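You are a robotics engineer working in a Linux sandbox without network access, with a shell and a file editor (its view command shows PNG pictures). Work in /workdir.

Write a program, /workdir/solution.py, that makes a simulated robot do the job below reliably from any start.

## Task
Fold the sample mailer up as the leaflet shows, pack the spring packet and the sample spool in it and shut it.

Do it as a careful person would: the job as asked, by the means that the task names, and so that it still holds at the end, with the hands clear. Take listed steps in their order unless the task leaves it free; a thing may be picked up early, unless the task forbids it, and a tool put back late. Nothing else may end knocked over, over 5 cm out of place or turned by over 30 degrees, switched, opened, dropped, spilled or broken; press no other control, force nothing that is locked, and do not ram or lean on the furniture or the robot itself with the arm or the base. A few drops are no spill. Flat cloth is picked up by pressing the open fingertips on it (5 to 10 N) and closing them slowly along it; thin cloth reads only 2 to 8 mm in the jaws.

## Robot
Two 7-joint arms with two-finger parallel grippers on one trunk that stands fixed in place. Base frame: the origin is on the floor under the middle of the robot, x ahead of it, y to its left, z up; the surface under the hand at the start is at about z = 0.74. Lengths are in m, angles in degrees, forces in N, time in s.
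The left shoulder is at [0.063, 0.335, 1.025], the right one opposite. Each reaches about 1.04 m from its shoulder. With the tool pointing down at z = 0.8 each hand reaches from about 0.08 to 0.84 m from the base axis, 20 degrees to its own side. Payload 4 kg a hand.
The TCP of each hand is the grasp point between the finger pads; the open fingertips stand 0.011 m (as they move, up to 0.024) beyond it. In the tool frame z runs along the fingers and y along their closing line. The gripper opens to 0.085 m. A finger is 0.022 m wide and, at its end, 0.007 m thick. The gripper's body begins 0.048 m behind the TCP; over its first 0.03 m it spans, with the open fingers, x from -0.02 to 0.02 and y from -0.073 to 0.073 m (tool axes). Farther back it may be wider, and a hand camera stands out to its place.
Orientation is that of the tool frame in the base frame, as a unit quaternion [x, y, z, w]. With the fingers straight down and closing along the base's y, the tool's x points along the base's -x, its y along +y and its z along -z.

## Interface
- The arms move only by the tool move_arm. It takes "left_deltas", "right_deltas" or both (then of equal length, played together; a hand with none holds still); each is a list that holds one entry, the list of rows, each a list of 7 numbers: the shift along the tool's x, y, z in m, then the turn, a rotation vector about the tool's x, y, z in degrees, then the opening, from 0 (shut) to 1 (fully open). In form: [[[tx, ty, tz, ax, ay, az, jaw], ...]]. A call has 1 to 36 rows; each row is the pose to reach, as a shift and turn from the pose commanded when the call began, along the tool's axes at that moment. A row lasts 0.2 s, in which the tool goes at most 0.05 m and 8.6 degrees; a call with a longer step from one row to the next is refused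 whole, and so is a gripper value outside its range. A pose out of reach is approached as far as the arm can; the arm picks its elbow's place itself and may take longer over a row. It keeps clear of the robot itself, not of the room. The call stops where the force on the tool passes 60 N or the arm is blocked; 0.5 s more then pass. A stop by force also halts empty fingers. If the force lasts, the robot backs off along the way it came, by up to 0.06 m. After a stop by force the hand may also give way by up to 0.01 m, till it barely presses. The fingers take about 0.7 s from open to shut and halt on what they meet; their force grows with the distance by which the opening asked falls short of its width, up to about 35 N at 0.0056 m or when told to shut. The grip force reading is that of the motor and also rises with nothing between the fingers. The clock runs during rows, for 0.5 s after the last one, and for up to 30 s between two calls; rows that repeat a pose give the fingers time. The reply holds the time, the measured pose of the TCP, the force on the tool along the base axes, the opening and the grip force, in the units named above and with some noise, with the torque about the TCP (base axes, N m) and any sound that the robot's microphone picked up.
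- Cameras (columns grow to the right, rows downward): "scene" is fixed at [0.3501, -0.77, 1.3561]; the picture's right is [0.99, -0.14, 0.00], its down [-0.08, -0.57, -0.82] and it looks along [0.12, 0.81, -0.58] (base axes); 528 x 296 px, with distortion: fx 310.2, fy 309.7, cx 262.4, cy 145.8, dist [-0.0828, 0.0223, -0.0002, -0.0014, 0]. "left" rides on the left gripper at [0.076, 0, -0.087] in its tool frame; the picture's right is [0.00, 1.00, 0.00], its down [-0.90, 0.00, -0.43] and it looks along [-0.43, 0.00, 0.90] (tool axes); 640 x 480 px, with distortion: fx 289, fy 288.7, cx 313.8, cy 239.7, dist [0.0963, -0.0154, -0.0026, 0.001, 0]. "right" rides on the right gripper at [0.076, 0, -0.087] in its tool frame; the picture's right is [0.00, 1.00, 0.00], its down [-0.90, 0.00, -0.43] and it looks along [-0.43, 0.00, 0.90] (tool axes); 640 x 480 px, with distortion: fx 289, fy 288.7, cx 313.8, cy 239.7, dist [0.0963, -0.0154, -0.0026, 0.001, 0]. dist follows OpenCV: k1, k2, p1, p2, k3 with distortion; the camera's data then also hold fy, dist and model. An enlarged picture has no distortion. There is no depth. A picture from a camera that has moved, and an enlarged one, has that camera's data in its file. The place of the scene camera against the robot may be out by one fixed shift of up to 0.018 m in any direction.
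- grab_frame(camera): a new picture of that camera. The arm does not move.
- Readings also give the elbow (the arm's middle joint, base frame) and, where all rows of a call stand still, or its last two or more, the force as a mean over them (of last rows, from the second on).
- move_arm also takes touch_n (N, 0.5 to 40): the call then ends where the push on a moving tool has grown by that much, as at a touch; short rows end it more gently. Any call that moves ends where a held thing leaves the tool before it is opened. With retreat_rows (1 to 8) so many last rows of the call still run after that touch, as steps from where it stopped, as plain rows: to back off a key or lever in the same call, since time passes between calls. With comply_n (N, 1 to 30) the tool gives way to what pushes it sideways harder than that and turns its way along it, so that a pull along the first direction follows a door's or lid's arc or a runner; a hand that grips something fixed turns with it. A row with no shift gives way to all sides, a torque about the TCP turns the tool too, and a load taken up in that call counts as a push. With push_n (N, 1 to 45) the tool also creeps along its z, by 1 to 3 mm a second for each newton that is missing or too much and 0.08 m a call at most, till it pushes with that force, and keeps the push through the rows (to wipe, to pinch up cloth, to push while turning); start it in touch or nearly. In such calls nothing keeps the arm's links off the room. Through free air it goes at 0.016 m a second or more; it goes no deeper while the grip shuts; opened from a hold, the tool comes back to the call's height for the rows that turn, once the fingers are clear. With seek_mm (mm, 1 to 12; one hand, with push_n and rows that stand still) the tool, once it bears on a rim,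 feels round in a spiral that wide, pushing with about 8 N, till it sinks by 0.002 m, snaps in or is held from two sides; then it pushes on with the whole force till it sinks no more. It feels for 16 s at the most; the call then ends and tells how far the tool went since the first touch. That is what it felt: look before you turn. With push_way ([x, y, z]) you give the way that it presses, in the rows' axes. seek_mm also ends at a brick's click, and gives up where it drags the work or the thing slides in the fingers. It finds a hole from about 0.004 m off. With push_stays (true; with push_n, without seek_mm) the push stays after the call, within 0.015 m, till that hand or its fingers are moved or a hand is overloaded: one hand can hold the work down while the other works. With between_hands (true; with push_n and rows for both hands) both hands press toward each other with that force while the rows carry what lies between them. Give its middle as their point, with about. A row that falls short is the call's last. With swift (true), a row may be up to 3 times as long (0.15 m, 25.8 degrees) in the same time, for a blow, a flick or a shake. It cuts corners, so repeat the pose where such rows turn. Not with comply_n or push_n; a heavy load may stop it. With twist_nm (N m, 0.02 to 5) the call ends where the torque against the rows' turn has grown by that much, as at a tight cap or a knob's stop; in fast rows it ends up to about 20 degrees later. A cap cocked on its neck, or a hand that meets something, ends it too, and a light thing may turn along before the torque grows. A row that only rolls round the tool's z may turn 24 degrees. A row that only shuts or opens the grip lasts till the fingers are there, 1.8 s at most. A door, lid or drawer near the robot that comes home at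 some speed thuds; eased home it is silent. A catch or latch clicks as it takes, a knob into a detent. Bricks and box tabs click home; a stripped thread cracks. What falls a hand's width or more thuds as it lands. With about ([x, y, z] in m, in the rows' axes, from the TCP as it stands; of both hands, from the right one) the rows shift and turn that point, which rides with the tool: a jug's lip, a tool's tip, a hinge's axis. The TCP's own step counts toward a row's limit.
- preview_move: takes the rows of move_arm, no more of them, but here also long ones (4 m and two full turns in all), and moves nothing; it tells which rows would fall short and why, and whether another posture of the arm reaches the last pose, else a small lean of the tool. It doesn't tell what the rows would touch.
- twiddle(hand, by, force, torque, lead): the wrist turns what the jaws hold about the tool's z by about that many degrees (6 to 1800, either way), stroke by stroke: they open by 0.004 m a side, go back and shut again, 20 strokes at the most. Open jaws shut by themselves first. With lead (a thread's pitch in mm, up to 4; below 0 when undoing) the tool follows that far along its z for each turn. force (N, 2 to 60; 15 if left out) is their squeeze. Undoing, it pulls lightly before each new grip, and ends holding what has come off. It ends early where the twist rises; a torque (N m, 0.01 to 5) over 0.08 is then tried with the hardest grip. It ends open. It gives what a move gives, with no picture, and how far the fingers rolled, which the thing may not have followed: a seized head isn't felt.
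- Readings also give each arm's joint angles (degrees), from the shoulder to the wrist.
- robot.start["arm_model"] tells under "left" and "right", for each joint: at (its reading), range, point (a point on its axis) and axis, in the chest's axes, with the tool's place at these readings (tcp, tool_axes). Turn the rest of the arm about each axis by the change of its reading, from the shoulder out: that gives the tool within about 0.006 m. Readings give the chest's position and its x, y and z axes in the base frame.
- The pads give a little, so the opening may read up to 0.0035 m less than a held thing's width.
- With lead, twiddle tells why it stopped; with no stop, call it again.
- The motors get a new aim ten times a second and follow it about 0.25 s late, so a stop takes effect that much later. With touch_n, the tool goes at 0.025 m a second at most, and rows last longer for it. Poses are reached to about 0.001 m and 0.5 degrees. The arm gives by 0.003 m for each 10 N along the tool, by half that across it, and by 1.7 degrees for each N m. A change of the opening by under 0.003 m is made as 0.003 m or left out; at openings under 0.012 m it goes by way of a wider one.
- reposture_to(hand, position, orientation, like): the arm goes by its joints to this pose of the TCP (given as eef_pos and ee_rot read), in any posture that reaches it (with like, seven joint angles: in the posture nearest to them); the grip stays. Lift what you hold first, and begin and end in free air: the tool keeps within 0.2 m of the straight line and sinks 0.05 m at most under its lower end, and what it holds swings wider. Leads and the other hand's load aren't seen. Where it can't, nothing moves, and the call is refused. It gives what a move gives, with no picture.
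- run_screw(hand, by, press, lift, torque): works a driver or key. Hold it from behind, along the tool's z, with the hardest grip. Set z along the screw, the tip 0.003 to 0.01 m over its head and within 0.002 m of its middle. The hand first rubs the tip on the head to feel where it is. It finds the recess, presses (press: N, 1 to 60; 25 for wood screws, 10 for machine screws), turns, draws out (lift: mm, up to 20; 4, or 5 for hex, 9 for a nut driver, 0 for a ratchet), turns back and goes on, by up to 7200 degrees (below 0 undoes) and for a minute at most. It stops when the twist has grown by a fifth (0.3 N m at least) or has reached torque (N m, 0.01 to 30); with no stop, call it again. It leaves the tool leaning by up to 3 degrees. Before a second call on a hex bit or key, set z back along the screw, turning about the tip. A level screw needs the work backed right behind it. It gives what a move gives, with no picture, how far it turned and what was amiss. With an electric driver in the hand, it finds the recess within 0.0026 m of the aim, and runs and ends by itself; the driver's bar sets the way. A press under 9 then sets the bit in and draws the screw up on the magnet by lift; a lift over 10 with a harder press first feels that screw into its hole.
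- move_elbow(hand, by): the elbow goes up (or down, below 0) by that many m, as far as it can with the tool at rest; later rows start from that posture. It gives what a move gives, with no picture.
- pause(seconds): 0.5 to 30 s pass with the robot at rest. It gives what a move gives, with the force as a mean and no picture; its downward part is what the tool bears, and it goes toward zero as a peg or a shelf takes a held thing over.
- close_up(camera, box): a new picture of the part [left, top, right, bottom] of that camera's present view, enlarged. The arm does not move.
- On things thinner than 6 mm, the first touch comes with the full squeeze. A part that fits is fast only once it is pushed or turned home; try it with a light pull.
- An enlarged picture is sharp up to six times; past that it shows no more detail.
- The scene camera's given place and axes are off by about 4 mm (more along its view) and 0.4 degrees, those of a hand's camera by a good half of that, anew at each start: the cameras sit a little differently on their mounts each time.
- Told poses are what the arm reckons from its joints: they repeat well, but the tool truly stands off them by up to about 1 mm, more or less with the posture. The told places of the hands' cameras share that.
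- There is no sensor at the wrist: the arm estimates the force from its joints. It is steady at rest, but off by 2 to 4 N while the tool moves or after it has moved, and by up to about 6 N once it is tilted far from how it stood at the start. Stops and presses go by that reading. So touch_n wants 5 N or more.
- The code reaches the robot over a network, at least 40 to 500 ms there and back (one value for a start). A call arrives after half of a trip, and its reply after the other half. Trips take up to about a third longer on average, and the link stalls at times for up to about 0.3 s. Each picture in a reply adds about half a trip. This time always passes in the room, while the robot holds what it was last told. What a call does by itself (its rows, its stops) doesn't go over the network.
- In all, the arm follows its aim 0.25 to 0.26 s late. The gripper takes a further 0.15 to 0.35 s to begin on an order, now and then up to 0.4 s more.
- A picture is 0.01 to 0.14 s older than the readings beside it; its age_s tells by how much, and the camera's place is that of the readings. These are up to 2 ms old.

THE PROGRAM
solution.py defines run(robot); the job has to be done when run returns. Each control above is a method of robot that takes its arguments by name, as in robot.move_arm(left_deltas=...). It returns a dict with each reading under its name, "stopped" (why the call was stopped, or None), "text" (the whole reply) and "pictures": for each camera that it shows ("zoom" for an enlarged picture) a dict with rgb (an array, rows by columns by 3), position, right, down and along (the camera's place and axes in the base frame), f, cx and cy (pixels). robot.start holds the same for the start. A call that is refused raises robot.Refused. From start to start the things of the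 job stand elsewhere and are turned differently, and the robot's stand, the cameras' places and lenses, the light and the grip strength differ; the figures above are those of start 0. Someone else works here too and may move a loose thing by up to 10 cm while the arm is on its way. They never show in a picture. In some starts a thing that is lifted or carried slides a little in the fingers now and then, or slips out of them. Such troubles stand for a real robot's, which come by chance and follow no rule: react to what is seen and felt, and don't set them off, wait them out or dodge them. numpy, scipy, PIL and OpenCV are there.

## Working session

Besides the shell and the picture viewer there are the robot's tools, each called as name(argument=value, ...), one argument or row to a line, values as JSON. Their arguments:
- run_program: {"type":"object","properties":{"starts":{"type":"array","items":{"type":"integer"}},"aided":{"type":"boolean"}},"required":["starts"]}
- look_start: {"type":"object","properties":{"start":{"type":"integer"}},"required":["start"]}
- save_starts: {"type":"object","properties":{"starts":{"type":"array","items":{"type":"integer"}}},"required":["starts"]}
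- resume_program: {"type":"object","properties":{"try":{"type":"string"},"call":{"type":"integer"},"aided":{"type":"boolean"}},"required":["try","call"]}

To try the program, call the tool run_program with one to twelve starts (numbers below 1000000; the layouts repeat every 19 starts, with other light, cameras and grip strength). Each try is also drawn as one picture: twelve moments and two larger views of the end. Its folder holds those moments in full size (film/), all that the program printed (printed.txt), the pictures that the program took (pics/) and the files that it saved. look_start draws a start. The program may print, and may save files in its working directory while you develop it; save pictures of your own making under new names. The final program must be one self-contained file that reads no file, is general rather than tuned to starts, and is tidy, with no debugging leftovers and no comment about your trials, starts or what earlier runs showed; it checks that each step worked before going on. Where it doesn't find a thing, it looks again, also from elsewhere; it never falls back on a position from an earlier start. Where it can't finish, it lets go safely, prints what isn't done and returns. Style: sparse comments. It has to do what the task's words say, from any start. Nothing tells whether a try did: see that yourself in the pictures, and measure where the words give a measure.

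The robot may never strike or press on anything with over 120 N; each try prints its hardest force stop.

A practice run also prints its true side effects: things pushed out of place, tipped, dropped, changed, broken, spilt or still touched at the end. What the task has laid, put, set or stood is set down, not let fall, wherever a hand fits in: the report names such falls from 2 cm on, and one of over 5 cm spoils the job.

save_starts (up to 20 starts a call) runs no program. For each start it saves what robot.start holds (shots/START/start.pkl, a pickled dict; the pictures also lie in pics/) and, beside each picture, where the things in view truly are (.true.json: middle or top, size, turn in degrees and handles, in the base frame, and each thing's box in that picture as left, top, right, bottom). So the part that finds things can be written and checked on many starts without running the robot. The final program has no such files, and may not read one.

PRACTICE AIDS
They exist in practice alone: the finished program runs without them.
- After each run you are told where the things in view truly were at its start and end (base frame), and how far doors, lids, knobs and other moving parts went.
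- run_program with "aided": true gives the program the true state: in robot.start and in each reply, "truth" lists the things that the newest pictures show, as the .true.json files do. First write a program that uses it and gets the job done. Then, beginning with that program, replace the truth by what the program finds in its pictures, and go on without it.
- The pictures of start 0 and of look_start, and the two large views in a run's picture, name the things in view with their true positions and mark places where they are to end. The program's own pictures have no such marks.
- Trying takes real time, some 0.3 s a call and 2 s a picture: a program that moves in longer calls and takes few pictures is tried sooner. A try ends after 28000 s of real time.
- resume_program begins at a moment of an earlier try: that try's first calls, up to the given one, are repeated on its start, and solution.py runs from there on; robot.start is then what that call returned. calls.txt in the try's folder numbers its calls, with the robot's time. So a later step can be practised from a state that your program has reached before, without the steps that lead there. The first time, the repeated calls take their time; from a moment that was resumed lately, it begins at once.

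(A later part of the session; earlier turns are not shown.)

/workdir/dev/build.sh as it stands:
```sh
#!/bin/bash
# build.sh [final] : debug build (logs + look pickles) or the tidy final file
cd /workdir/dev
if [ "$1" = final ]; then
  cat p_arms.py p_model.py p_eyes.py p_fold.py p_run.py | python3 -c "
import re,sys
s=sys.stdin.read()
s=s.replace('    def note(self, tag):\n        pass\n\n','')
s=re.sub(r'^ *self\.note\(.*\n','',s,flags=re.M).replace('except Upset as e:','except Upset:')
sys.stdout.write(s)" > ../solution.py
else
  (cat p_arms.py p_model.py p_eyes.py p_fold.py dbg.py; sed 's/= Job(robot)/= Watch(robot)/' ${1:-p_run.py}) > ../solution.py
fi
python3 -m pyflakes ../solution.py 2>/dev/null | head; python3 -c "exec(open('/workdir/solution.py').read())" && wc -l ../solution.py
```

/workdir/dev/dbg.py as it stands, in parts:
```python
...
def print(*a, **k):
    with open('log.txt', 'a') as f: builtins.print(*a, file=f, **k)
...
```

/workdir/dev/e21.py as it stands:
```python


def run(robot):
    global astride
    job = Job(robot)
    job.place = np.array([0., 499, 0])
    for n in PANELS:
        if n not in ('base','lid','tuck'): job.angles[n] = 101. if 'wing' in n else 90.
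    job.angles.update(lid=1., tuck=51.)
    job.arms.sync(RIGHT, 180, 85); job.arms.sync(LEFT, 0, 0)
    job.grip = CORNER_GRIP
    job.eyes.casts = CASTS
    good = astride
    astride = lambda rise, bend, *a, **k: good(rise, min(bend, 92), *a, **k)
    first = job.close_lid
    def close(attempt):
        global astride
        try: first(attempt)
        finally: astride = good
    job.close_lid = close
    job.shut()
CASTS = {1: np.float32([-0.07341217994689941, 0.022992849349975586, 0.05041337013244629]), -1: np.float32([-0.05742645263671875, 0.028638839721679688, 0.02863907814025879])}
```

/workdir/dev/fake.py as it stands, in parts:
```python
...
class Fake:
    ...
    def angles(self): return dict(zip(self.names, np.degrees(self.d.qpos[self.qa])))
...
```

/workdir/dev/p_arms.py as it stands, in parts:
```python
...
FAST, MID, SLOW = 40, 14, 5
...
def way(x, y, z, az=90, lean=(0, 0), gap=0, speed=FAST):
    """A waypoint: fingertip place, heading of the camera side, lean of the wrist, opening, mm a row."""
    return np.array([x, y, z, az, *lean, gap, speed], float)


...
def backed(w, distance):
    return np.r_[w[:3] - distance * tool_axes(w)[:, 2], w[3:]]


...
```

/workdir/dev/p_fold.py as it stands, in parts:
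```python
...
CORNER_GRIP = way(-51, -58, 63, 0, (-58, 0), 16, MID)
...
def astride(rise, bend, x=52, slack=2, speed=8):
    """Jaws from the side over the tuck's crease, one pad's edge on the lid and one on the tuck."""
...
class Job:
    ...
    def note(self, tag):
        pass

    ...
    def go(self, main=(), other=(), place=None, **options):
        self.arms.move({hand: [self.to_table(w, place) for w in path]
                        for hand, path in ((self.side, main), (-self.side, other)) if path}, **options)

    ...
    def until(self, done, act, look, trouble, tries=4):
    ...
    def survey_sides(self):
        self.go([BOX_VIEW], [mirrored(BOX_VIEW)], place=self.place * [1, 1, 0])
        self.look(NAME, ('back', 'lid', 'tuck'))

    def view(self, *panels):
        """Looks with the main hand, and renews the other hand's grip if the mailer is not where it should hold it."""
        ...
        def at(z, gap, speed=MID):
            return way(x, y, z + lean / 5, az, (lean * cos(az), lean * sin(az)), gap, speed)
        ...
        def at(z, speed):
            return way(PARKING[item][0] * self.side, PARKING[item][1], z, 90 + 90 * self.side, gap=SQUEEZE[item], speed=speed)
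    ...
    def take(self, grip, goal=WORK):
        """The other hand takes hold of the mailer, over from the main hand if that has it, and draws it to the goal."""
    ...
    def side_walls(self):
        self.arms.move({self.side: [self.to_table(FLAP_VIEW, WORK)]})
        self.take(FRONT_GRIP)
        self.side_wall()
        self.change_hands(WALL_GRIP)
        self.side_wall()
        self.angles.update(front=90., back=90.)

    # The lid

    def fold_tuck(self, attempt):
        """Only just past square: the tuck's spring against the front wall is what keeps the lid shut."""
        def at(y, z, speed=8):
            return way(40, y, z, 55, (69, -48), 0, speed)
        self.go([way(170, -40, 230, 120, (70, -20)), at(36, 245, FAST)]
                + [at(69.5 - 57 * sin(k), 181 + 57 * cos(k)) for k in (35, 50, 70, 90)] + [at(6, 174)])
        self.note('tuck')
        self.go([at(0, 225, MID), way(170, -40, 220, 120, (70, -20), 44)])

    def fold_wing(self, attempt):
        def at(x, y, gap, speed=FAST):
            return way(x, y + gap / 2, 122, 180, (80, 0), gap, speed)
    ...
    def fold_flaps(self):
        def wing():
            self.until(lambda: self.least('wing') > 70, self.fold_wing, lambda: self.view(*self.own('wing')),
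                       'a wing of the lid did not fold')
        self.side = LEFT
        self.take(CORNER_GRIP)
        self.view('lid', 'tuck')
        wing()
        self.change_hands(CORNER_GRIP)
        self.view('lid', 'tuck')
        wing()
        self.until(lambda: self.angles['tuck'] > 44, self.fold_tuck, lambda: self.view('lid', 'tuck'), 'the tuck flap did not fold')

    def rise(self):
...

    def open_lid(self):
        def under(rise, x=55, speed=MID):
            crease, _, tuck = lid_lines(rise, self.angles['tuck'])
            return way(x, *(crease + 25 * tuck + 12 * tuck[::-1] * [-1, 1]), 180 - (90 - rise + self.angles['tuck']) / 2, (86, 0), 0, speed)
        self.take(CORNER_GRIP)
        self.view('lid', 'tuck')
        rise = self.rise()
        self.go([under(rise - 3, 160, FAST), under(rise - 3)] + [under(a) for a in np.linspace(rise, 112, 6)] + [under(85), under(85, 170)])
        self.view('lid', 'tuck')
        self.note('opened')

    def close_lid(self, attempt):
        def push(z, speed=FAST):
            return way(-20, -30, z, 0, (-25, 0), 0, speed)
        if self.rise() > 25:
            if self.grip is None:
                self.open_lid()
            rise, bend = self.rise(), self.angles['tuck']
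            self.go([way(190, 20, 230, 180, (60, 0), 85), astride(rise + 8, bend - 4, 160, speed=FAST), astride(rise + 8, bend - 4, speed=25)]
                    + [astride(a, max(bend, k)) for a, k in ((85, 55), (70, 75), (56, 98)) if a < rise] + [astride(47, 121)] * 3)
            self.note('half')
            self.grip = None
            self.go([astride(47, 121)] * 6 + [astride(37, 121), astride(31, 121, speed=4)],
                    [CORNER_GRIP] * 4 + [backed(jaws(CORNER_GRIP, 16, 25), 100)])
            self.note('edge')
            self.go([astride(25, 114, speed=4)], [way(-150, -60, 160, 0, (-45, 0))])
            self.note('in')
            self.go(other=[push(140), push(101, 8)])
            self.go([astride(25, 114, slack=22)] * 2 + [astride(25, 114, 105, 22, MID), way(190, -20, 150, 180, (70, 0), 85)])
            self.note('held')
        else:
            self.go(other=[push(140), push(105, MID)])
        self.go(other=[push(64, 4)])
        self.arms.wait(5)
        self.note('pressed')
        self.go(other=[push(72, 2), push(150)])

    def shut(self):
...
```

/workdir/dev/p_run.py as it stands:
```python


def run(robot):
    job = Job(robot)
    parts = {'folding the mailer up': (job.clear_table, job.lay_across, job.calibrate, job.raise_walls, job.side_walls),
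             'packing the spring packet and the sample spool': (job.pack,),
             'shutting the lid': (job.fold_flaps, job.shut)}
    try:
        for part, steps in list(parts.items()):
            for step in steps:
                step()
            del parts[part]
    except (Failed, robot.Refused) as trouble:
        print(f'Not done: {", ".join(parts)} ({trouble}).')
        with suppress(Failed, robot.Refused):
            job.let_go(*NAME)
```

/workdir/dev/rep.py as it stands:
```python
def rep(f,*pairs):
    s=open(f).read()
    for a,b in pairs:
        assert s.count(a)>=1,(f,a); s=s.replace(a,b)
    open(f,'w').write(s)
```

View /tmp/a.png

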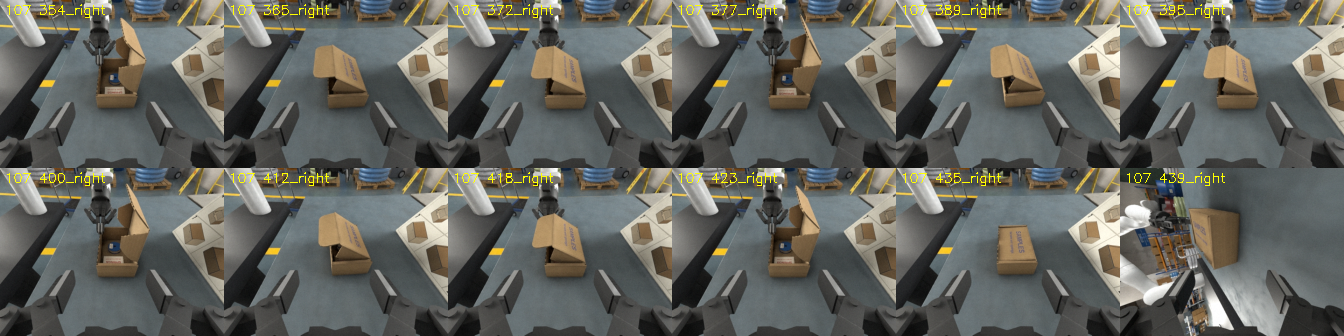

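```bash
cd /workdir/dev; grep -h -A1 "^tuck" ../runs/04[56]_*/log.txt | grep -o " K=[0-9/]*" | tr -d '\n'; echo; grep -n "def fold_tuck" -A10 p_fold.py; python3 - <<'E'
from rep import rep
rep('p_fold.py',
("[at(6, 174)])","[at(6, 174), at(8, 167)])"),
("""        self.until(lambda: self.angles['tuck'] > 44, self.fold_tuck, lambda: self.view('lid', 'tuck'), 'the tuck flap did not fold')
""","""        self.set_tuck()

    def set_tuck(self):
        for least, trouble, tries in ((55, None, 1), (47, 'the tuck flap did not fold', 3)):
            self.until(lambda: self.angles['tuck'] > least, self.fold_tuck, lambda: self.view('lid', 'tuck'), trouble, tries)
"""),
("""                self.open_lid()
""","""                self.open_lid()
                self.set_tuck()
"""))
rep('e21.py',("tuck=51.","tuck=33."),("    job.shut()","    job.set_tuck(); job.shut()"))
E
sed 's/min(bend, 92)/bend/' e21.py > e22.py; ./build.sh e22.py
```

```text
 K=24 K=90 K=23 K=90 K=103 K=51/51 K=22 K=90 K=102 K=49/51 K=22 K=90 K=104 K=51/52 K=23 K=90 K=103 K=50/51 K=23 K=90 K=23 K=90 K=102 K=49/50 K=22 K=90 K=102 K=50/51 K=23 K=90 K=103 K=50/51 K=23 K=90 K=102 K=50/52 K=22 K=89 K=102 K=50/51 K=24 K=90 K=103 K=50/51 K=24 K=90 K=102 K=50/51 K=23 K=90 K=102 K=50/51
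494:    def fold_tuck(self, attempt):
495-        """Only just past square: the tuck's spring against the front wall is what keeps the lid shut."""
496-        def at(y, z, speed=8):
497-            return way(40, y, z, 55, (69, -48), 0, speed)
498-        self.go([way(170, -40, 230, 120, (70, -20)), at(36, 245, FAST)]
499-                + [at(69.5 - 57 * sin(k), 181 + 57 * cos(k)) for k in (35, 50, 70, 90)] + [at(6, 174)])
500-        self.note('tuck')
501-        self.go([at(0, 225, MID), way(170, -40, 220, 120, (70, -20), 44)])
502-
503-    def fold_wing(self, attempt):
504-        def at(x, y, gap, speed=FAST):
1151 ../solution.py
```

resume_program(
  try="048_start107",
  call=302,
  aided=true,
)

```text
start 107: the program ran to its end; ended at 737 s after 22 calls; force stops 0; side effects: none; picture: runs/050_start107/film.png
truly, at the start (base frame, m): sample mailer middle [0.528, -0.039, 0.741], turned 148.0 degrees; spring packet middle [0.513, -0.348, 0.749], turned 62.0 degrees; sample mailer inside top [0.526, -0.043, 0.743], turned 148.0 degrees; sample spool middle [0.392, 0.304, 0.749], turned 57.0 degrees; sample mailer left lid wing middle [0.525, -0.243, 0.741], turned to 0.0 degrees (shut 90.0, open 0.0); sample mailer right front ear middle [0.476, 0.095, 0.741], turned to -0.0 degrees (shut 90.0, open 0.0); sample mailer tuck flap middle [0.392, -0.257, 0.741], turned to -0.0 degrees (shut 90.0, open 0.0); sample mailer lid middle [0.436, -0.187, 0.741], turned to -0.0 degrees (shut 90.0, open 0.0); sample mailer front wall middle [0.574, 0.035, 0.741], turned to 0.0 degrees (shut 90.0, open 0.0); sample mailer left back ear middle [0.58, -0.174, 0.741], turned to 0.0 degrees (shut 90.0, open 0.0); sample mailer right outer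 wall middle [0.422, 0.027, 0.741], turned to -0.0 degrees (shut 90.0, open 0.0); sample mailer right wall top middle [0.392, 0.045, 0.741], turned to 0.0 degrees (shut 90.0, open 0.0); sample mailer right inner wall middle [0.363, 0.063, 0.741], turned to 0.0 degrees (shut 90.0, open 0.0); sample mailer back wall middle [0.481, -0.114, 0.741], turned to -0.0 degrees (shut 90.0, open 0.0); sample mailer right lid wing middle [0.346, -0.132, 0.741], turned to 0.0 degrees (shut 90.0, open 0.0); sample mailer left outer wall middle [0.634, -0.105, 0.741], turned to -0.0 degrees (shut 90.0, open 0.0)
truly, at the end (base frame, m): sample mailer middle [0.507, -0.001, 0.741], turned -89.0 degrees; sample mailer left wall top middle [0.505, 0.089, 0.805], turned to 87.5 degrees (shut 90.0, open 0.0); sample mailer right wall top middle [0.508, -0.092, 0.805], turned to 88.7 degrees (shut 90.0, open 0.0); sample mailer left outer wall middle [0.505, 0.092, 0.773], turned to 89.6 degrees (shut 90.0, open 0.0); sample mailer right outer wall middle [0.509, -0.095, 0.773], turned to 89.6 degrees (shut 90.0, open 0.0); sample mailer left lid wing middle [0.506, 0.079, 0.779], turned to 93.1 degrees (shut 90.0, open 0.0); sample mailer left inner wall middle [0.505, 0.085, 0.774], turned to 91.9 degrees (shut 90.0, open 0.0); sample mailer right inner wall middle [0.508, -0.088, 0.774], turned to 90.6 degrees (shut 90.0, open 0.0); sample mailer right lid wing middle [0.509, -0.079, 0.779], turned to 101.1 degrees (shut 90.0, open 0.0); sample mailer lid middle [0.507, -0.001, 0.802], turned to 91.4 degrees (shut 90.0, open 0.0); sample mailer front wall middle [0.45, -0.002, 0.773], turned to 89.3 degrees (shut 90.0, open 0.0); sample mailer tuck flap middle [0.453, -0.002, 0.772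], turned to 88.2 degrees (shut 90.0, open 0.0); sample mailer back wall middle [0.563, 0.0, 0.773], turned to 91.0 degrees (shut 90.0, open 0.0); leaflet middle [0.864, -0.07, 0.873], turned -90.0 degrees
truly, parts that move: sample mailer left lid wing turns from 90 (shut) to 0 (open) degrees: 0 at the start, 0 to 172 on the way, 93.1 at the end; sample mailer right front ear turns from 90 (shut) to 0 (open) degrees: -0 at the start, -0 to 89.5 on the way, 89.5 at the end; sample mailer tuck flap turns from 90 (shut) to 0 (open) degrees: -0 at the start, -0 to 115.3 on the way, 88.2 at the end; sample mailer lid turns from 90 (shut) to 0 (open) degrees: -0 at the start, -1.1 to 91.4 on the way, 91.4 at the end; sample mailer front wall turns from 90 (shut) to 0 (open) degrees: 0 at the start, 0 to 90.1 on the way, 89.3 at the end; sample mailer left back ear turns from 90 (shut) to 0 (open) degrees: 0 at the start, 0 to 89.5 on the way, 89.5 at the end; sample mailer right outer wall turns from 90 (shut) to 0 (open) degrees: -0 at the start, -0 to 89.6 on the way, 89.6 at the end; sample mailer right wall top turns from 90 (shut) to 0 (open) degrees: 0 at the start, 0 to 88.8 on the way, 88.7 at the end
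```

```bash
cd /workdir && cut -c1-150 runs/050_start107/log.txt | head -40
```

```text
tuck t=688 F=90 lfe=90 lbe=90 lO=90 lT=88 lI=92 rT=89 rI=91 L=2 lW=93 rW=101 K=109 off [0.1 0.2 0. ]  FL 1 -1 0 FR 0 -2 8 g 2.8 0.0
LOOK 1 view t=696 [  3.2 498.8   0.1] m 1.00 err [3.1 0.1 0.2] L=2/1 K=54/54
half t=704 rO=90 L=39 K=115 off [-0.5 -0.1 -0. ]  FL 1 0 -1 FR 0 -3 8 g 2.8 47.6
edge t=707 rfe=90 L=58 K=99 off [0.5 9.9 1.8]  FL 0 -3 2 FR 2 0 3 g 16.1 53.2
in t=709 B=91 L=66 K=104 off [-0.3  7.8  1.2]  FL 0 0 0 FR 2 2 5 g 0.0 47.6
held t=714 L=72 K=103 off [-0.2  7.7  1. ]  FL 1 -2 1 FR 2 0 -1 g 0.0 85.0
pressed t=722 L=91 K=88 off [-0.2  7.7  1. ]  FL 1 -3 8 FR 2 0 0 g 0.0 85.0
LOOK 2 survey_sides t=727 [  4.3 504.4   1.5] m 0.86 err [ 3.1 -2.4  0.3] L=90/91 K=82/88
LOOK 3 look t=732 [  2.7 504.6   1. ] m 0.66 err [ 1.5 -2.2 -0.1] L=91/91 K=82/88
```

```bash
cd /workdir/dev && python3 - <<'E'
from rep import rep
rep('p_fold.py',
("""        for least, trouble, tries in ((55, None, 1), (47, 'the tuck flap did not fold', 3)):
            self.until(lambda: self.angles['tuck'] > least, self.fold_tuck, lambda: self.view('lid', 'tuck'), trouble, tries)
""","""        self.until(lambda: self.angles['tuck'] > 48, self.fold_tuck, lambda: self.view('lid', 'tuck'), 'the tuck flap did not fold')
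"""))
E
./build.sh e21.py
```

```text
1150 ../solution.py
```

resume_program(
  try="048_start107",
  call=302,
  aided=true,
)

```text
start 107: the program crashed; ended at 772 s after 39 calls; force stops 0; side effects: sm box front is still touched; picture: runs/051_start107/film.png
truly, at the start (base frame, m): sample mailer middle [0.528, -0.039, 0.741], turned 148.0 degrees; spring packet middle [0.513, -0.348, 0.749], turned 62.0 degrees; sample mailer inside top [0.526, -0.043, 0.743], turned 148.0 degrees; sample spool middle [0.392, 0.304, 0.749], turned 57.0 degrees; sample mailer left lid wing middle [0.525, -0.243, 0.741], turned to 0.0 degrees (shut 90.0, open 0.0); sample mailer right front ear middle [0.476, 0.095, 0.741], turned to -0.0 degrees (shut 90.0, open 0.0); sample mailer tuck flap middle [0.392, -0.257, 0.741], turned to -0.0 degrees (shut 90.0, open 0.0); sample mailer lid middle [0.436, -0.187, 0.741], turned to -0.0 degrees (shut 90.0, open 0.0); sample mailer front wall middle [0.574, 0.035, 0.741], turned to 0.0 degrees (shut 90.0, open 0.0); sample mailer left back ear middle [0.58, -0.174, 0.741], turned to 0.0 degrees (shut 90.0, open 0.0); sample mailer right outer wall middle [0.422, 0.027, 0.741], turned to -0.0 degrees (shut 90.0, open 0.0); sample mailer right wall top middle [0.392, 0.045, 0.741], turned to 0.0 degrees (shut 90.0, open 0.0); sample mailer right inner wall middle [0.363, 0.063, 0.741], turned to 0.0 degrees (shut 90.0, open 0.0); sample mailer back wall middle [0.481, -0.114, 0.741], turned to -0.0 degrees (shut 90.0, open 0.0); sample mailer right lid wing middle [0.346, -0.132, 0.741], turned to 0.0 degrees (shut 90.0, open 0.0); sample mailer left outer wall middle [0.634, -0.105, 0.741], turned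 to -0.0 degrees (shut 90.0, open 0.0)
truly, at the end (base frame, m): sample mailer middle [0.529, -0.047, 0.749], turned -97.0 degrees; spring packet middle [0.514, -0.087, 0.758], turned 172.0 degrees; sample mailer left lid wing middle [0.528, 0.034, 0.827], turned to 93.0 degrees (shut 90.0, open 0.0); sample mailer left wall top middle [0.532, 0.043, 0.811], turned to 87.5 degrees (shut 90.0, open 0.0); sample mailer left outer wall middle [0.537, 0.046, 0.78], turned to 89.6 degrees (shut 90.0, open 0.0); sample mailer front wall middle [0.469, -0.039, 0.772], turned to 90.2 degrees (shut 90.0, open 0.0); sample mailer tuck flap middle [0.456, -0.037, 0.87], turned to 42.2 degrees (shut 90.0, open 0.0); sample mailer lid middle [0.529, -0.047, 0.847], turned to 51.8 degrees (shut 90.0, open 0.0); sample mailer right lid wing middle [0.507, -0.123, 0.828], turned to 100.9 degrees (shut 90.0, open 0.0); sample mailer right wall top middle [0.509, -0.135, 0.811], turned to 88.7 degrees (shut 90.0, open 0.0); sample mailer back wall middle [0.58, -0.054, 0.788], turned to 89.8 degrees (shut 90.0, open 0.0); sample mailer right outer wall middle [0.512, -0.139, 0.78], turned to 89.6 degrees (shut 90.0, open 0.0); leaflet middle [0.864, -0.07, 0.873], turned -90.0 degrees
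truly, parts that move: sample mailer left lid wing turns from 90 (shut) to 0 (open) degrees: 0 at the start, 0 to 101.8 on the way, 93 at the end; sample mailer right front ear turns from 90 (shut) to 0 (open) degrees: -0 at the start, -0 to 89.5 on the way, 89.5 at the end; sample mailer tuck flap turns from 90 (shut) to 0 (open) degrees: -0 at the start, -0 to 109.4 on the way, 42.2 at the end; sample mailer lid turns from 90 (shut) to 0 (open) degrees: -0 at the start, -1.1 to 87.5 on the way, 51.8 at the end; sample mailer front wall turns from 90 (shut) to 0 (open) degrees: 0 at the start, 0 to 91.2 on the way, 90.2 at the end; sample mailer left back ear turns from 90 (shut) to 0 (open) degrees: 0 at the start, 0 to 89.5 on the way, 89.5 at the end; sample mailer right outer wall turns from 90 (shut) to 0 (open) degrees: -0 at the start, -0 to 89.6 on the way, 89.6 at the end; sample mailer right wall top turns from 90 (shut) to 0 (open) degrees: 0 at the start, 0 to 88.8 on the way, 88.7 at the end
Traceback (most recent call last):
  File "solution.py", line 1149, in run
    job.set_tuck(); job.shut()
                    ~~~~~~~~^^
  File "solution.py", line 1058, in shut
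    self.until(lambda: self.rise() < 2.5, self.close_lid, look, 'the lid did not stay shut')
    ~~~~~~~~~~^^^^^^^^^^^^^^^^^^^^^^^^^^^^^^^^^^^^^^^^^^^^^^^^^^^^^^^^^^^^^^^^^^^^^^^^^^^^^^
  File "solution.py", line 577, in until
    act(attempt)
    ~~~^^^^^^^^^
  File "solution.py", line 1146, in close
    try: first(attempt)
         ~~~~~^^^^^^^^^
  File "solution.py", line 1029, in close_lid
    self.open_lid()
    ~~~~~~~~~~~~~^^
  File "solution.py", line 1018, in open_lid
    self.view('lid', 'tuck')
    ~~~~~~~~~^^^^^^^^^^^^^^^
  File "solution.py", line 637, in view
    raise Failed('the mailer could not be held')
<run_path>.Failed: the mailer could not be held
```

```bash
cd /workdir && cut -c1-150 runs/051_start107/log.txt | head -40
```

```text
tuck t=688 F=90 lfe=90 lbe=90 lO=90 lT=88 lI=92 rT=89 rI=91 L=2 lW=93 rW=101 K=109 off [0.1 0.2 0. ]  FL 1 0 -1 FR 0 -2 7 g 2.8 0.0
LOOK 1 view t=695 [  3.4 498.6   0.2] m 1.00 err [ 3.4 -0.1  0.3] L=2/2 K=54/55
half t=702 L=41 K=95 off [-0.9 -0.3 -0.1]  FL 0 -1 1 FR 1 0 4 g 2.8 58.4
edge t=706 rfe=90 rbe=90 rO=90 L=58 K=90 off [-0.1  3.2 -1.1]  FL 0 -1 0 FR 1 -1 5 g 16.1 58.8
in t=707 B=91 L=66 K=85 off [ 0.1  5.9 -0.6]  FL 0 -3 -1 FR 2 0 3 g 0.0 58.4
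held t=712 L=72 K=55 off [-0.8 11.8  1.5]  FL 0 -2 2 FR 2 0 2 g 0.0 85.0
pressed t=720 F=91 L=88 K=27 off [-0.8 11.8  1.5]  FL -3 -7 21 FR 2 0 2 g 0.0 85.0
LOOK 2 survey_sides t=726 [  3.7 508.4   2.2] m 0.80 err [ 3.1 -2.4  0.4] L=55/54 K=41/42
taken t=732 F=89 B=90 L=59 lW=102 K=42 off [11.  -0.4  0.2]  FL 0 1 3 FR 2 0 1 g 3.2 85.0
LOOK 3 view t=734 [ 13.9 498.    0.4] m 0.99 err [ 2.9 -1.2  0.4] L=59/59 lW=94/102 K=41/42
taken t=742 L=54 lW=93 off [13.1 11.8 -1.1] tilt 14 FL -4 -7 20 FR 2 -1 1 g 0.0 85.0
LOOK 4 view t=744 [ 25.  500.7  -0.2] m 0.50 err [-2.2 -9.1  0.4] L=55/54 K=29/42
taken t=753 L=53 off [ 4.2 11.7 -1.3]  FL 2 -1 1 FR 2 -1 1 g 0.0 85.0
LOOK 5 view t=755 [ 31.9 511.6  -1.1] m 0.99 err [ 2.7 -0.8  0.4] L=53/53 K=42/42
taken t=762 F=90 off [ 5.7 10.4 -3.7] tilt 8 FL -4 -2 10 FR 2 -1 0 g 0.0 85.0
LOOK 6 view t=764 [ 37.1 517.3  -4.2] m 0.62 err [-0.7 -4.7  0.6] L=54/52 K=33/42
taken t=772  off [10.1 11.3 -3.3] tilt 7 FL -2 -1 11 FR 2 -1 0 g 0.0 85.0
```

```bash
cd /workdir/dev && python3 - <<'E'
import re
s=open('p_fold.py').read()
a=s.index("        self.take(CORNER_GRIP)\n        self.view('lid', 'tuck')\n        rise = self.rise()")
b=s.index("    def close_lid")
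print(s[a:b])
s=s[:a]+"""
        def on_corner(z, speed=MID):
            return way(-82, -53, z, 0, (-58, 0), 0, speed)
        rise = self.rise()
        self.go([under(rise - 3, 160, FAST)], [on_corner(160, FAST), on_corner(82), on_corner(72, 4)])
        self.note('corner')
        self.go([under(a) for a in np.linspace(rise - 3, 112, 7)] + [under(85), under(85, 170)])
        self.go(other=[on_corner(100)])
        self.note('opened')
        self.survey_sides()
        self.take(CORNER_GRIP)
        self.view('lid', 'tuck')

"""+s[b:]
s=s.replace("[on_corner(160, FAST), on_corner(82)","[backed(on_corner(82, FAST), 70), on_corner(82)")
open('p_fold.py','w').write(s)
E
sed -i 's/^    job.set_tuck(); job.shut()/    with suppress(Failed): job.set_tuck(); job.shut()/' e21.py; ./build.sh e21.py
```

```text
        self.take(CORNER_GRIP)
        self.view('lid', 'tuck')
        rise = self.rise()
        self.go([under(rise - 3, 160, FAST), under(rise - 3)] + [under(a) for a in np.linspace(rise, 112, 6)] + [under(85), under(85, 170)])
        self.view('lid', 'tuck')
        self.note('opened')


1156 ../solution.py
```

resume_program(
  try="048_start107",
  call=302,
  aided=true,
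)

```text
start 107: the program ran to its end; ended at 938 s after 106 calls; force stops 0; side effects: none; picture: runs/052_start107/film.png
truly, at the start (base frame, m): sample mailer middle [0.528, -0.039, 0.741], turned 148.0 degrees; spring packet middle [0.513, -0.348, 0.749], turned 62.0 degrees; sample mailer inside top [0.526, -0.043, 0.743], turned 148.0 degrees; sample spool middle [0.392, 0.304, 0.749], turned 57.0 degrees; sample mailer left lid wing middle [0.525, -0.243, 0.741], turned to 0.0 degrees (shut 90.0, open 0.0); sample mailer right front ear middle [0.476, 0.095, 0.741], turned to -0.0 degrees (shut 90.0, open 0.0); sample mailer tuck flap middle [0.392, -0.257, 0.741], turned to -0.0 degrees (shut 90.0, open 0.0); sample mailer lid middle [0.436, -0.187, 0.741], turned to -0.0 degrees (shut 90.0, open 0.0); sample mailer front wall middle [0.574, 0.035, 0.741], turned to 0.0 degrees (shut 90.0, open 0.0); sample mailer left back ear middle [0.58, -0.174, 0.741], turned to 0.0 degrees (shut 90.0, open 0.0); sample mailer right outer wall middle [0.422, 0.027, 0.741], turned to -0.0 degrees (shut 90.0, open 0.0); sample mailer right wall top middle [0.392, 0.045, 0.741], turned to 0.0 degrees (shut 90.0, open 0.0); sample mailer right inner wall middle [0.363, 0.063, 0.741], turned to 0.0 degrees (shut 90.0, open 0.0); sample mailer back wall middle [0.481, -0.114, 0.741], turned to -0.0 degrees (shut 90.0, open 0.0); sample mailer right lid wing middle [0.346, -0.132, 0.741], turned to 0.0 degrees (shut 90.0, open 0.0); sample mailer left outer wall middle [0.634, -0.105, 0.741], turned to -0.0 degrees (shut 90.0, open 0.0)
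truly, at the end (base frame, m): sample mailer middle [0.523, 0.006, 0.741], turned -85.0 degrees; spring packet middle [0.512, -0.042, 0.752], turned -176.0 degrees; sample spool middle [0.512, 0.033, 0.752], turned -92.0 degrees; sample mailer left lid wing middle [0.512, 0.086, 0.818], turned to 93.1 degrees (shut 90.0, open 0.0); sample mailer left wall top middle [0.514, 0.096, 0.805], turned to 87.5 degrees (shut 90.0, open 0.0); sample mailer right lid wing middle [0.527, -0.072, 0.818], turned to 100.8 degrees (shut 90.0, open 0.0); sample mailer right wall top middle [0.532, -0.084, 0.805], turned to 88.6 degrees (shut 90.0, open 0.0); sample mailer left outer wall middle [0.514, 0.099, 0.773], turned to 89.6 degrees (shut 90.0, open 0.0); sample mailer right outer wall middle [0.532, -0.087, 0.773], turned to 89.6 degrees (shut 90.0, open 0.0); sample mailer tuck flap middle [0.462, 0.0, 0.861], turned to 49.4 degrees (shut 90.0, open 0.0); sample mailer lid middle [0.533, 0.007, 0.836], turned to 53.3 degrees (shut 90.0, open 0.0); sample mailer front wall middle [0.467, 0.001, 0.773], turned to 91.0 degrees (shut 90.0, open 0.0); sample mailer back wall middle [0.579, 0.011, 0.773], turned to 91.2 degrees (shut 90.0, open 0.0); leaflet middle [0.864, -0.07, 0.873], turned -90.0 degrees
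truly, parts that move: sample mailer left lid wing turns from 90 (shut) to 0 (open) degrees: 0 at the start, 0 to 99 on the way, 93.1 at the end; sample mailer right front ear turns from 90 (shut) to 0 (open) degrees: -0 at the start, -0 to 89.5 on the way, 89.5 at the end; sample mailer tuck flap turns from 90 (shut) to 0 (open) degrees: -0 at the start, -0 to 112.6 on the way, 49.4 at the end; sample mailer lid turns from 90 (shut) to 0 (open) degrees: -0 at the start, -1.1 to 87.7 on the way, 53.3 at the end; sample mailer front wall turns from 90 (shut) to 0 (open) degrees: 0 at the start, 0 to 91.2 on the way, 91 at the end; sample mailer left back ear turns from 90 (shut) to 0 (open) degrees: 0 at the start, 0 to 89.5 on the way, 89.5 at the end; sample mailer right outer wall turns from 90 (shut) to 0 (open) degrees: -0 at the start, -0 to 89.6 on the way, 89.6 at the end; sample mailer right wall top turns from 90 (shut) to 0 (open) degrees: 0 at the start, 0 to 88.8 on the way, 88.6 at the end
```

```bash
cd /workdir && cut -c1-150 runs/052_start107/log.txt | tail -n +7 | head -40
```

```text
pressed t=720 F=91 L=88 K=26 off [-1.6 12.5  1.9]  FL -3 -6 17 FR 3 1 1 g 0.0 83.6
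LOOK 2 survey_sides t=725 [  1.9 508.9   2.5] m 0.83 err [ 2.1 -2.5  0.4] L=55/54 K=41/42
corner t=730 L=54 K=42 off [-2.1  2.5 -0.4]  FL 0 -3 4 FR 3 0 4 g 0.0 0.0
opened t=741 B=89 L=11 off [-11.1  13.7   7.1]  FL 0 -2 -1 FR 1 2 2 g 0.0 0.0
LOOK 3 survey_sides t=744 [ -7.  522.5   9.9] m 0.69 err [ 2.2 -0.1  0.3] L=11/11 K=42/42
taken t=752 F=90 off [-2.7 -1.3  0.5]  FL 1 -1 0 FR 0 -1 3 g 2.8 85.0
LOOK 4 view t=754 [  0.2 498.6   0.4] m 0.99 err [2.9 0.3 0.1] L=11/11 K=42/42
tuck t=761 L=19 K=101 off [-3.5 -0.2  0.5]  FL 0 0 1 FR 4 -4 8 g 3.2 0.0
LOOK 5 view t=769 [  0.8 499.1  -0.6] m 0.98 err [ 3.   0.8 -0.7] L=18/18 K=54/55
half t=775 L=52 lW=99 K=107 off [-3.8  2.6  1.9]  FL 4 1 1 FR 0 -4 6 g 3.2 44.1
edge t=778 L=66 lW=91 K=81 off [-5.7 17.7  5.1]  FL 2 -2 0 FR 3 0 4 g 16.1 43.7
in t=780 B=91 L=70 K=73 off [-6.1 19.1  4.8]  FL 2 -2 0 FR 2 -1 4 g 0.0 47.9
held t=785 L=72 K=58 off [-7.1 22.1  5.5]  FL -1 -2 2 FR 1 1 1 g 0.0 85.0
pressed t=793 F=91 L=87 K=29 off [-7.1 25.3  4.8]  FL -3 -5 19 FR 1 1 1 g 0.0 85.0
LOOK 6 survey_sides t=798 [ -3.9 521.7   5. ] m 0.81 err [ 2.9 -2.9  0.4] L=55/53 K=44/46
corner t=803 L=53 K=46 off [-2.9  2.9 -0.4]  FL -2 -4 3 FR 4 0 2 g 0.0 0.0
opened t=814 B=89 L=13 off [-13.5  15.3   8.7]  FL -1 -1 -1 FR 1 3 0 g 0.0 0.0
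LOOK 7 survey_sides t=816 [-14.2 536.5  13.7] m 0.72 err [ 3.2 -0.5  0. ] L=13/13 K=45/45
taken t=825 F=90 off [-2.9 -0.7  0.1]  FL -1 -1 1 FR 0 1 2 g 3.2 85.0
LOOK 8 view t=827 [  0.2 498.4   0.3] m 1.00 err [ 3.1 -0.3  0.4] L=13/14 K=45/46
tuck t=834 L=21 K=100 off [-3.8  0.9  0.5]  FL -1 0 1 FR 2 -3 9 g 3.2 0.0
LOOK 9 view t=840 [  0.2 499.   -0. ] m 0.99 err [3.2 0.3 0.1] L=19/20 K=58/58
half t=847 L=51 lW=99 K=110 off [-3.5  3.2  1.4]  FL 1 0 0 FR 1 -3 5 g 3.2 43.7
edge t=850 L=66 lW=93 K=83 off [-5.1 17.9  4.9]  FL 0 -2 0 FR 2 0 4 g 16.1 43.7
in t=851 B=91 L=70 K=75 off [-5.1 18.8  4.9]  FL 2 -2 -1 FR 0 2 3 g 0.0 47.6
held t=856 L=72 K=61 off [-6.2 20.9  5.7]  FL -1 -3 0 FR 2 0 2 g 0.0 85.0
pressed t=864 F=91 L=87 K=31 off [-6.2 23.1  5. ]  FL -2 -7 19 FR 2 0 2 g 0.0 85.0
LOOK 10 survey_sides t=869 [ -3.7 519.3   5.4] m 0.82 err [ 2.3 -3.1  0.2] L=54/53 lW=88/93 K=46/48
corner t=873 L=53 K=48 off [-2.3  3.1 -0.2]  FL 1 -2 3 FR 3 1 3 g 0.0 0.0
opened t=882 F=90 B=89 L=14 off [-14.5  16.7   9.5]  FL 0 -3 1 FR 0 0 3 g 0.0 0.0
LOOK 11 survey_sides t=885 [-15.3 535.4  14.8] m 0.74 err [ 2.9 -0.6 -0.1] L=13/14 K=48/48
taken t=893  off [-2.7 -0.3  0.5]  FL 0 -1 -2 FR 2 1 1 g 2.8 85.0
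LOOK 12 view t=895 [  0.5 498.8   0.8] m 0.98 err [ 3.2 -0.6  0.3] L=14/15 K=48/48
tuck t=902 B=88 L=24 K=96 off [-4.1  1.9  1.4]  FL -1 2 0 FR 4 -1 10 g 3.2 0.0
LOOK 13 view t=909 [  0.5 499.4   0.4] m 0.97 err [ 2.9 -0.   0. ] L=22/22 K=54/61
half t=915 L=50 lW=97 K=113 off [-3.4  1.7  0.9]  FL 4 0 0 FR 1 -3 5 g 3.2 44.1
edge t=918 L=65 lW=93 K=83 off [-4.6 16.9  4.9]  FL 1 -2 1 FR 2 0 3 g 16.1 44.1
in t=919 B=91 L=70 K=76 off [-5.  18.1  5. ]  FL 1 -3 -1 FR 2 1 4 g 0.0 48.3
held t=924 L=72 K=63 off [-6.4 19.9  5.6]  FL 0 -1 0 FR 2 0 3 g 0.0 85.0
pressed t=932 F=91 L=87 K=32 off [-6.1 23.5  5.2]  FL -3 -6 21 FR 2 0 3 g 0.0 85.0
```

```bash
cd /workdir/dev && python3 - <<'E'
s=open('p_fold.py').read()
a=s.index("\n        def on_corner"); b=s.index("    def close_lid")
s=s[:a]+"""        rises = np.linspace(self.rise() - 3, 112, 7)
        self.go([under(rises[0], 160, FAST)] + [under(a) for a in rises] + [under(85), under(85, 170)])
        self.note('opened')

    def reopen(self):
        \"\"\"Under the half-shut lid there is no room for a grip, so a fingertip holds the mailer down at first.\"\"\"
        def on_corner(z, speed=MID):
            return way(-82, -53, z, 0, (-58, 0), 0, speed)
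        self.go(other=[backed(on_corner(82, FAST), 70), on_corner(82), on_corner(68, 4)])
        self.note('corner')
        self.raise_lid(0)
        self.go(other=[on_corner(100)])
        self.survey_sides()
        self.take(CORNER_GRIP)
        self.view_lid()
        self.until(lambda: self.rise() > 87, self.raise_lid, self.view_lid, None, 2)
        self.set_tuck()

"""+s[b:]
s=s.replace("def open_lid(self):","def raise_lid(self, attempt):")
s=s.replace("                self.open_lid()\n                self.set_tuck()\n","                self.reopen()\n")
s=s.replace("lambda: self.view('lid', 'tuck')","self.view_lid").replace("self.view('lid', 'tuck')","self.view_lid()")
s=s.replace("    # The lid\n\n","    # The lid\n\n    def view_lid(self):\n        self.view('lid', 'tuck')\n\n")
open('p_fold.py','w').write(s)
E
./build.sh e21.py
```

```text
1163 ../solution.py
```

resume_program(
  try="048_start107",
  call=302,
  aided=true,
)

```text
start 107: the program ran to its end; ended at 891 s after 86 calls; force stops 0; side effects: none; picture: runs/053_start107/film.png
truly, at the start (base frame, m): sample mailer middle [0.528, -0.039, 0.741], turned 148.0 degrees; spring packet middle [0.513, -0.348, 0.749], turned 62.0 degrees; sample mailer inside top [0.526, -0.043, 0.743], turned 148.0 degrees; sample spool middle [0.392, 0.304, 0.749], turned 57.0 degrees; sample mailer left lid wing middle [0.525, -0.243, 0.741], turned to 0.0 degrees (shut 90.0, open 0.0); sample mailer right front ear middle [0.476, 0.095, 0.741], turned to -0.0 degrees (shut 90.0, open 0.0); sample mailer tuck flap middle [0.392, -0.257, 0.741], turned to -0.0 degrees (shut 90.0, open 0.0); sample mailer lid middle [0.436, -0.187, 0.741], turned to -0.0 degrees (shut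 90.0, open 0.0); sample mailer front wall middle [0.574, 0.035, 0.741], turned to 0.0 degrees (shut 90.0, open 0.0); sample mailer left back ear middle [0.58, -0.174, 0.741], turned to 0.0 degrees (shut 90.0, open 0.0); sample mailer right outer wall middle [0.422, 0.027, 0.741], turned to -0.0 degrees (shut 90.0, open 0.0); sample mailer right wall top middle [0.392, 0.045, 0.741], turned to 0.0 degrees (shut 90.0, open 0.0); sample mailer right inner wall middle [0.363, 0.063, 0.741], turned to 0.0 degrees (shut 90.0, open 0.0); sample mailer back wall middle [0.481, -0.114, 0.741], turned to -0.0 degrees (shut 90.0, open 0.0); sample mailer right lid wing middle [0.346, -0.132, 0.741], turned to 0.0 degrees (shut 90.0, open 0.0); sample mailer left outer wall middle [0.634, -0.105, 0.741], turned to -0.0 degrees (shut 90.0, open 0.0)
truly, at the end (base frame, m): sample mailer middle [0.508, 0.002, 0.741], turned -89.0 degrees; sample mailer left wall top middle [0.506, 0.092, 0.805], turned to 87.5 degrees (shut 90.0, open 0.0); sample mailer right wall top middle [0.509, -0.088, 0.805], turned to 88.7 degrees (shut 90.0, open 0.0); sample mailer left outer wall middle [0.506, 0.095, 0.773], turned to 89.6 degrees (shut 90.0, open 0.0); sample mailer left lid wing middle [0.507, 0.082, 0.779], turned to 93.1 degrees (shut 90.0, open 0.0); sample mailer left inner wall middle [0.506, 0.088, 0.774], turned to 91.9 degrees (shut 90.0, open 0.0); sample mailer right outer wall middle [0.51, -0.092, 0.773], turned to 89.6 degrees (shut 90.0, open 0.0); sample mailer right inner wall middle [0.509, -0.085, 0.774], turned to 90.6 degrees (shut 90.0, open 0.0); sample mailer right lid wing middle [0.51, -0.076, 0.779], turned to 100.9 degrees (shut 90.0, open 0.0); sample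 mailer lid middle [0.508, 0.002, 0.802], turned to 91.5 degrees (shut 90.0, open 0.0); sample mailer front wall middle [0.451, 0.001, 0.773], turned to 89.3 degrees (shut 90.0, open 0.0); sample mailer tuck flap middle [0.454, 0.001, 0.772], turned to 88.1 degrees (shut 90.0, open 0.0); sample mailer back wall middle [0.564, 0.003, 0.773], turned to 90.9 degrees (shut 90.0, open 0.0); leaflet middle [0.864, -0.07, 0.873], turned -90.0 degrees
truly, parts that move: sample mailer left lid wing turns from 90 (shut) to 0 (open) degrees: 0 at the start, 0 to 97.6 on the way, 93.1 at the end; sample mailer right front ear turns from 90 (shut) to 0 (open) degrees: -0 at the start, -0 to 89.5 on the way, 89.5 at the end; sample mailer tuck flap turns from 90 (shut) to 0 (open) degrees: -0 at the start, -0 to 115.3 on the way, 88.1 at the end; sample mailer lid turns from 90 (shut) to 0 (open) degrees: -0 at the start, -1.4 to 91.5 on the way, 91.5 at the end; sample mailer front wall turns from 90 (shut) to 0 (open) degrees: 0 at the start, 0 to 91.2 on the way, 89.3 at the end; sample mailer left back ear turns from 90 (shut) to 0 (open) degrees: 0 at the start, 0 to 89.5 on the way, 89.5 at the end; sample mailer right outer wall turns from 90 (shut) to 0 (open) degrees: -0 at the start, -0 to 89.6 on the way, 89.6 at the end; sample mailer right wall top turns from 90 (shut) to 0 (open) degrees: 0 at the start, 0 to 88.8 on the way, 88.7 at the end
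```

```bash
cd /workdir && cut -c1-150 runs/053_start107/log.txt | tail -n +8 | head -24
```

```text
LOOK 2 survey_sides t=725 [  1.3 509.9   2.6] m 0.84 err [ 2.3 -2.5  0.5] L=56/54 K=41/42
corner t=729 L=54 K=42 off [-2.3  2.5 -0.5]  FL -1 -1 12 FR 2 0 2 g 0.0 85.0
opened t=740 B=89 L=2 off [-4.3  5.9  1.7]  FL -2 -2 12 FR 2 1 2 g 0.0 0.0
LOOK 3 survey_sides t=744 [ -0.4 515.4   4.1] m 0.84 err [ 2.6  0.3 -0.2] L=2/2 K=42/41
taken t=752 F=90 off [-2.7 -1.6  0.4]  FL 2 -1 0 FR 1 0 2 g 3.2 85.0
LOOK 4 view t=754 [  0.3 498.5   0.1] m 0.98 err [ 3.  -0.1 -0.3] L=2/3 rW=97/101 K=41/41
tuck t=761 L=13 K=107 off [-2.1 -1.1  0. ]  FL 2 -1 0 FR 2 -3 6 g 3.2 0.0
LOOK 5 view t=768 [  0.7 497.8  -0. ] m 0.99 err [ 2.6 -0.5 -0.1] L=12/13 rW=95/101 K=56/56
half t=775 L=48 lW=98 K=113 off [-3.4  2.4  1.2]  FL 3 1 0 FR 1 -4 4 g 3.2 43.7
edge t=778 L=60 lW=93 K=99 off [-3.8 12.3  2. ]  FL 0 -3 -3 FR 1 3 12 g 16.1 45.1
in t=779 B=91 L=69 K=87 off [-3.9 14.6  2.7]  FL -2 -2 1 FR 1 0 4 g 0.0 47.3
held t=784 L=72 K=61 off [-5.1 19.9  4.6]  FL 0 -2 1 FR 1 0 0 g 0.0 85.0
pressed t=793 F=91 L=87 K=30 off [-5.3 22.9  4. ]  FL -5 -5 20 FR 1 0 0 g 0.0 85.0
LOOK 6 survey_sides t=798 [ -2.5 518.6   4.2] m 0.79 err [ 2.5 -3.   0.2] L=54/53 rW=94/101 K=47/48
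corner t=802 L=53 K=48 off [-2.5  3.  -0.2]  FL -1 -2 10 FR 1 0 4 g 0.0 85.0
opened t=812 B=89 L=4 off [-4.5  6.4  2. ]  FL 1 -2 10 FR 4 0 3 g 0.0 0.0
LOOK 7 survey_sides t=816 [ -5.9 522.    7.1] m 0.82 err [ 2.8 -0.3  0.1] L=6/6 rW=94/101 K=48/48
taken t=824 F=90 L=6 off [-3.7 -0.7  0.7]  FL 0 -1 1 FR 0 1 1 g 3.2 85.0
LOOK 8 view t=826 [ -0.4 498.4   0.5] m 0.99 err [ 3.  -0.2  0.1] L=6/6 rW=92/101 K=48/48
opened t=834 L=-1 off [-2.8 -0.1 -0.1]  FL -1 -4 1 FR 1 0 1 g 2.8 0.0
LOOK 9 view t=836 [  0.  499.2   0. ] m 0.95 err [2.9 0.5 0.1] L=-2/-1 rW=91/101 K=47/48
tuck t=843 L=8 K=109 off [-2.6 -0.7 -0.5]  FL 0 -3 1 FR 1 -2 5 g 2.8 0.0
LOOK 10 view t=850 [ -0.1 498.5  -0.1] m 0.99 err [ 2.5 -0.1  0.3] L=8/8 rW=89/101 K=62/62
half t=857 L=46 lW=97 K=115 off [-2.8  1.9  0.6]  FL 2 -1 -1 FR 0 -2 9 g 2.8 43.0
```

```bash
cd /workdir/dev && cp p_fold.py p_fold_v7.py && python3 - <<'E'
from rep import rep
rep('p_fold.py',
("""        self.until(lambda: self.rise() > 87, self.raise_lid, self.view_lid, None, 2)
        self.set_tuck()
""","""        self.set_tuck()
        self.until(lambda: self.rise() > 86, self.raise_lid, self.view_lid, None, 2)
"""),
("[astride(a, max(bend, k)) for a, k in ((85, 55), (70, 75), (56, 98)) if a < rise] + [astride(47, 121)] * 3",
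 "[astride(*k) for k in np.linspace((rise - 14, bend), (47, 121), 4)] + [astride(47, 121)] * 2"))
E
sed 's/lid=1., tuck=33./lid=12., tuck=56./; s/job.set_tuck(); //' e22.py | sed 's/^    job.shut()/    job.close_lid(0)/' > e23.py; ./build.sh e23.py; grep -n " 76[6-9]\.[0-9] s" ../runs/053_start107/calls.txt
```

```text
1163 ../solution.py
335:335 766.4 s move_arm
336:336 767.6 s pause
337:337 767.7 s grab_frame
```

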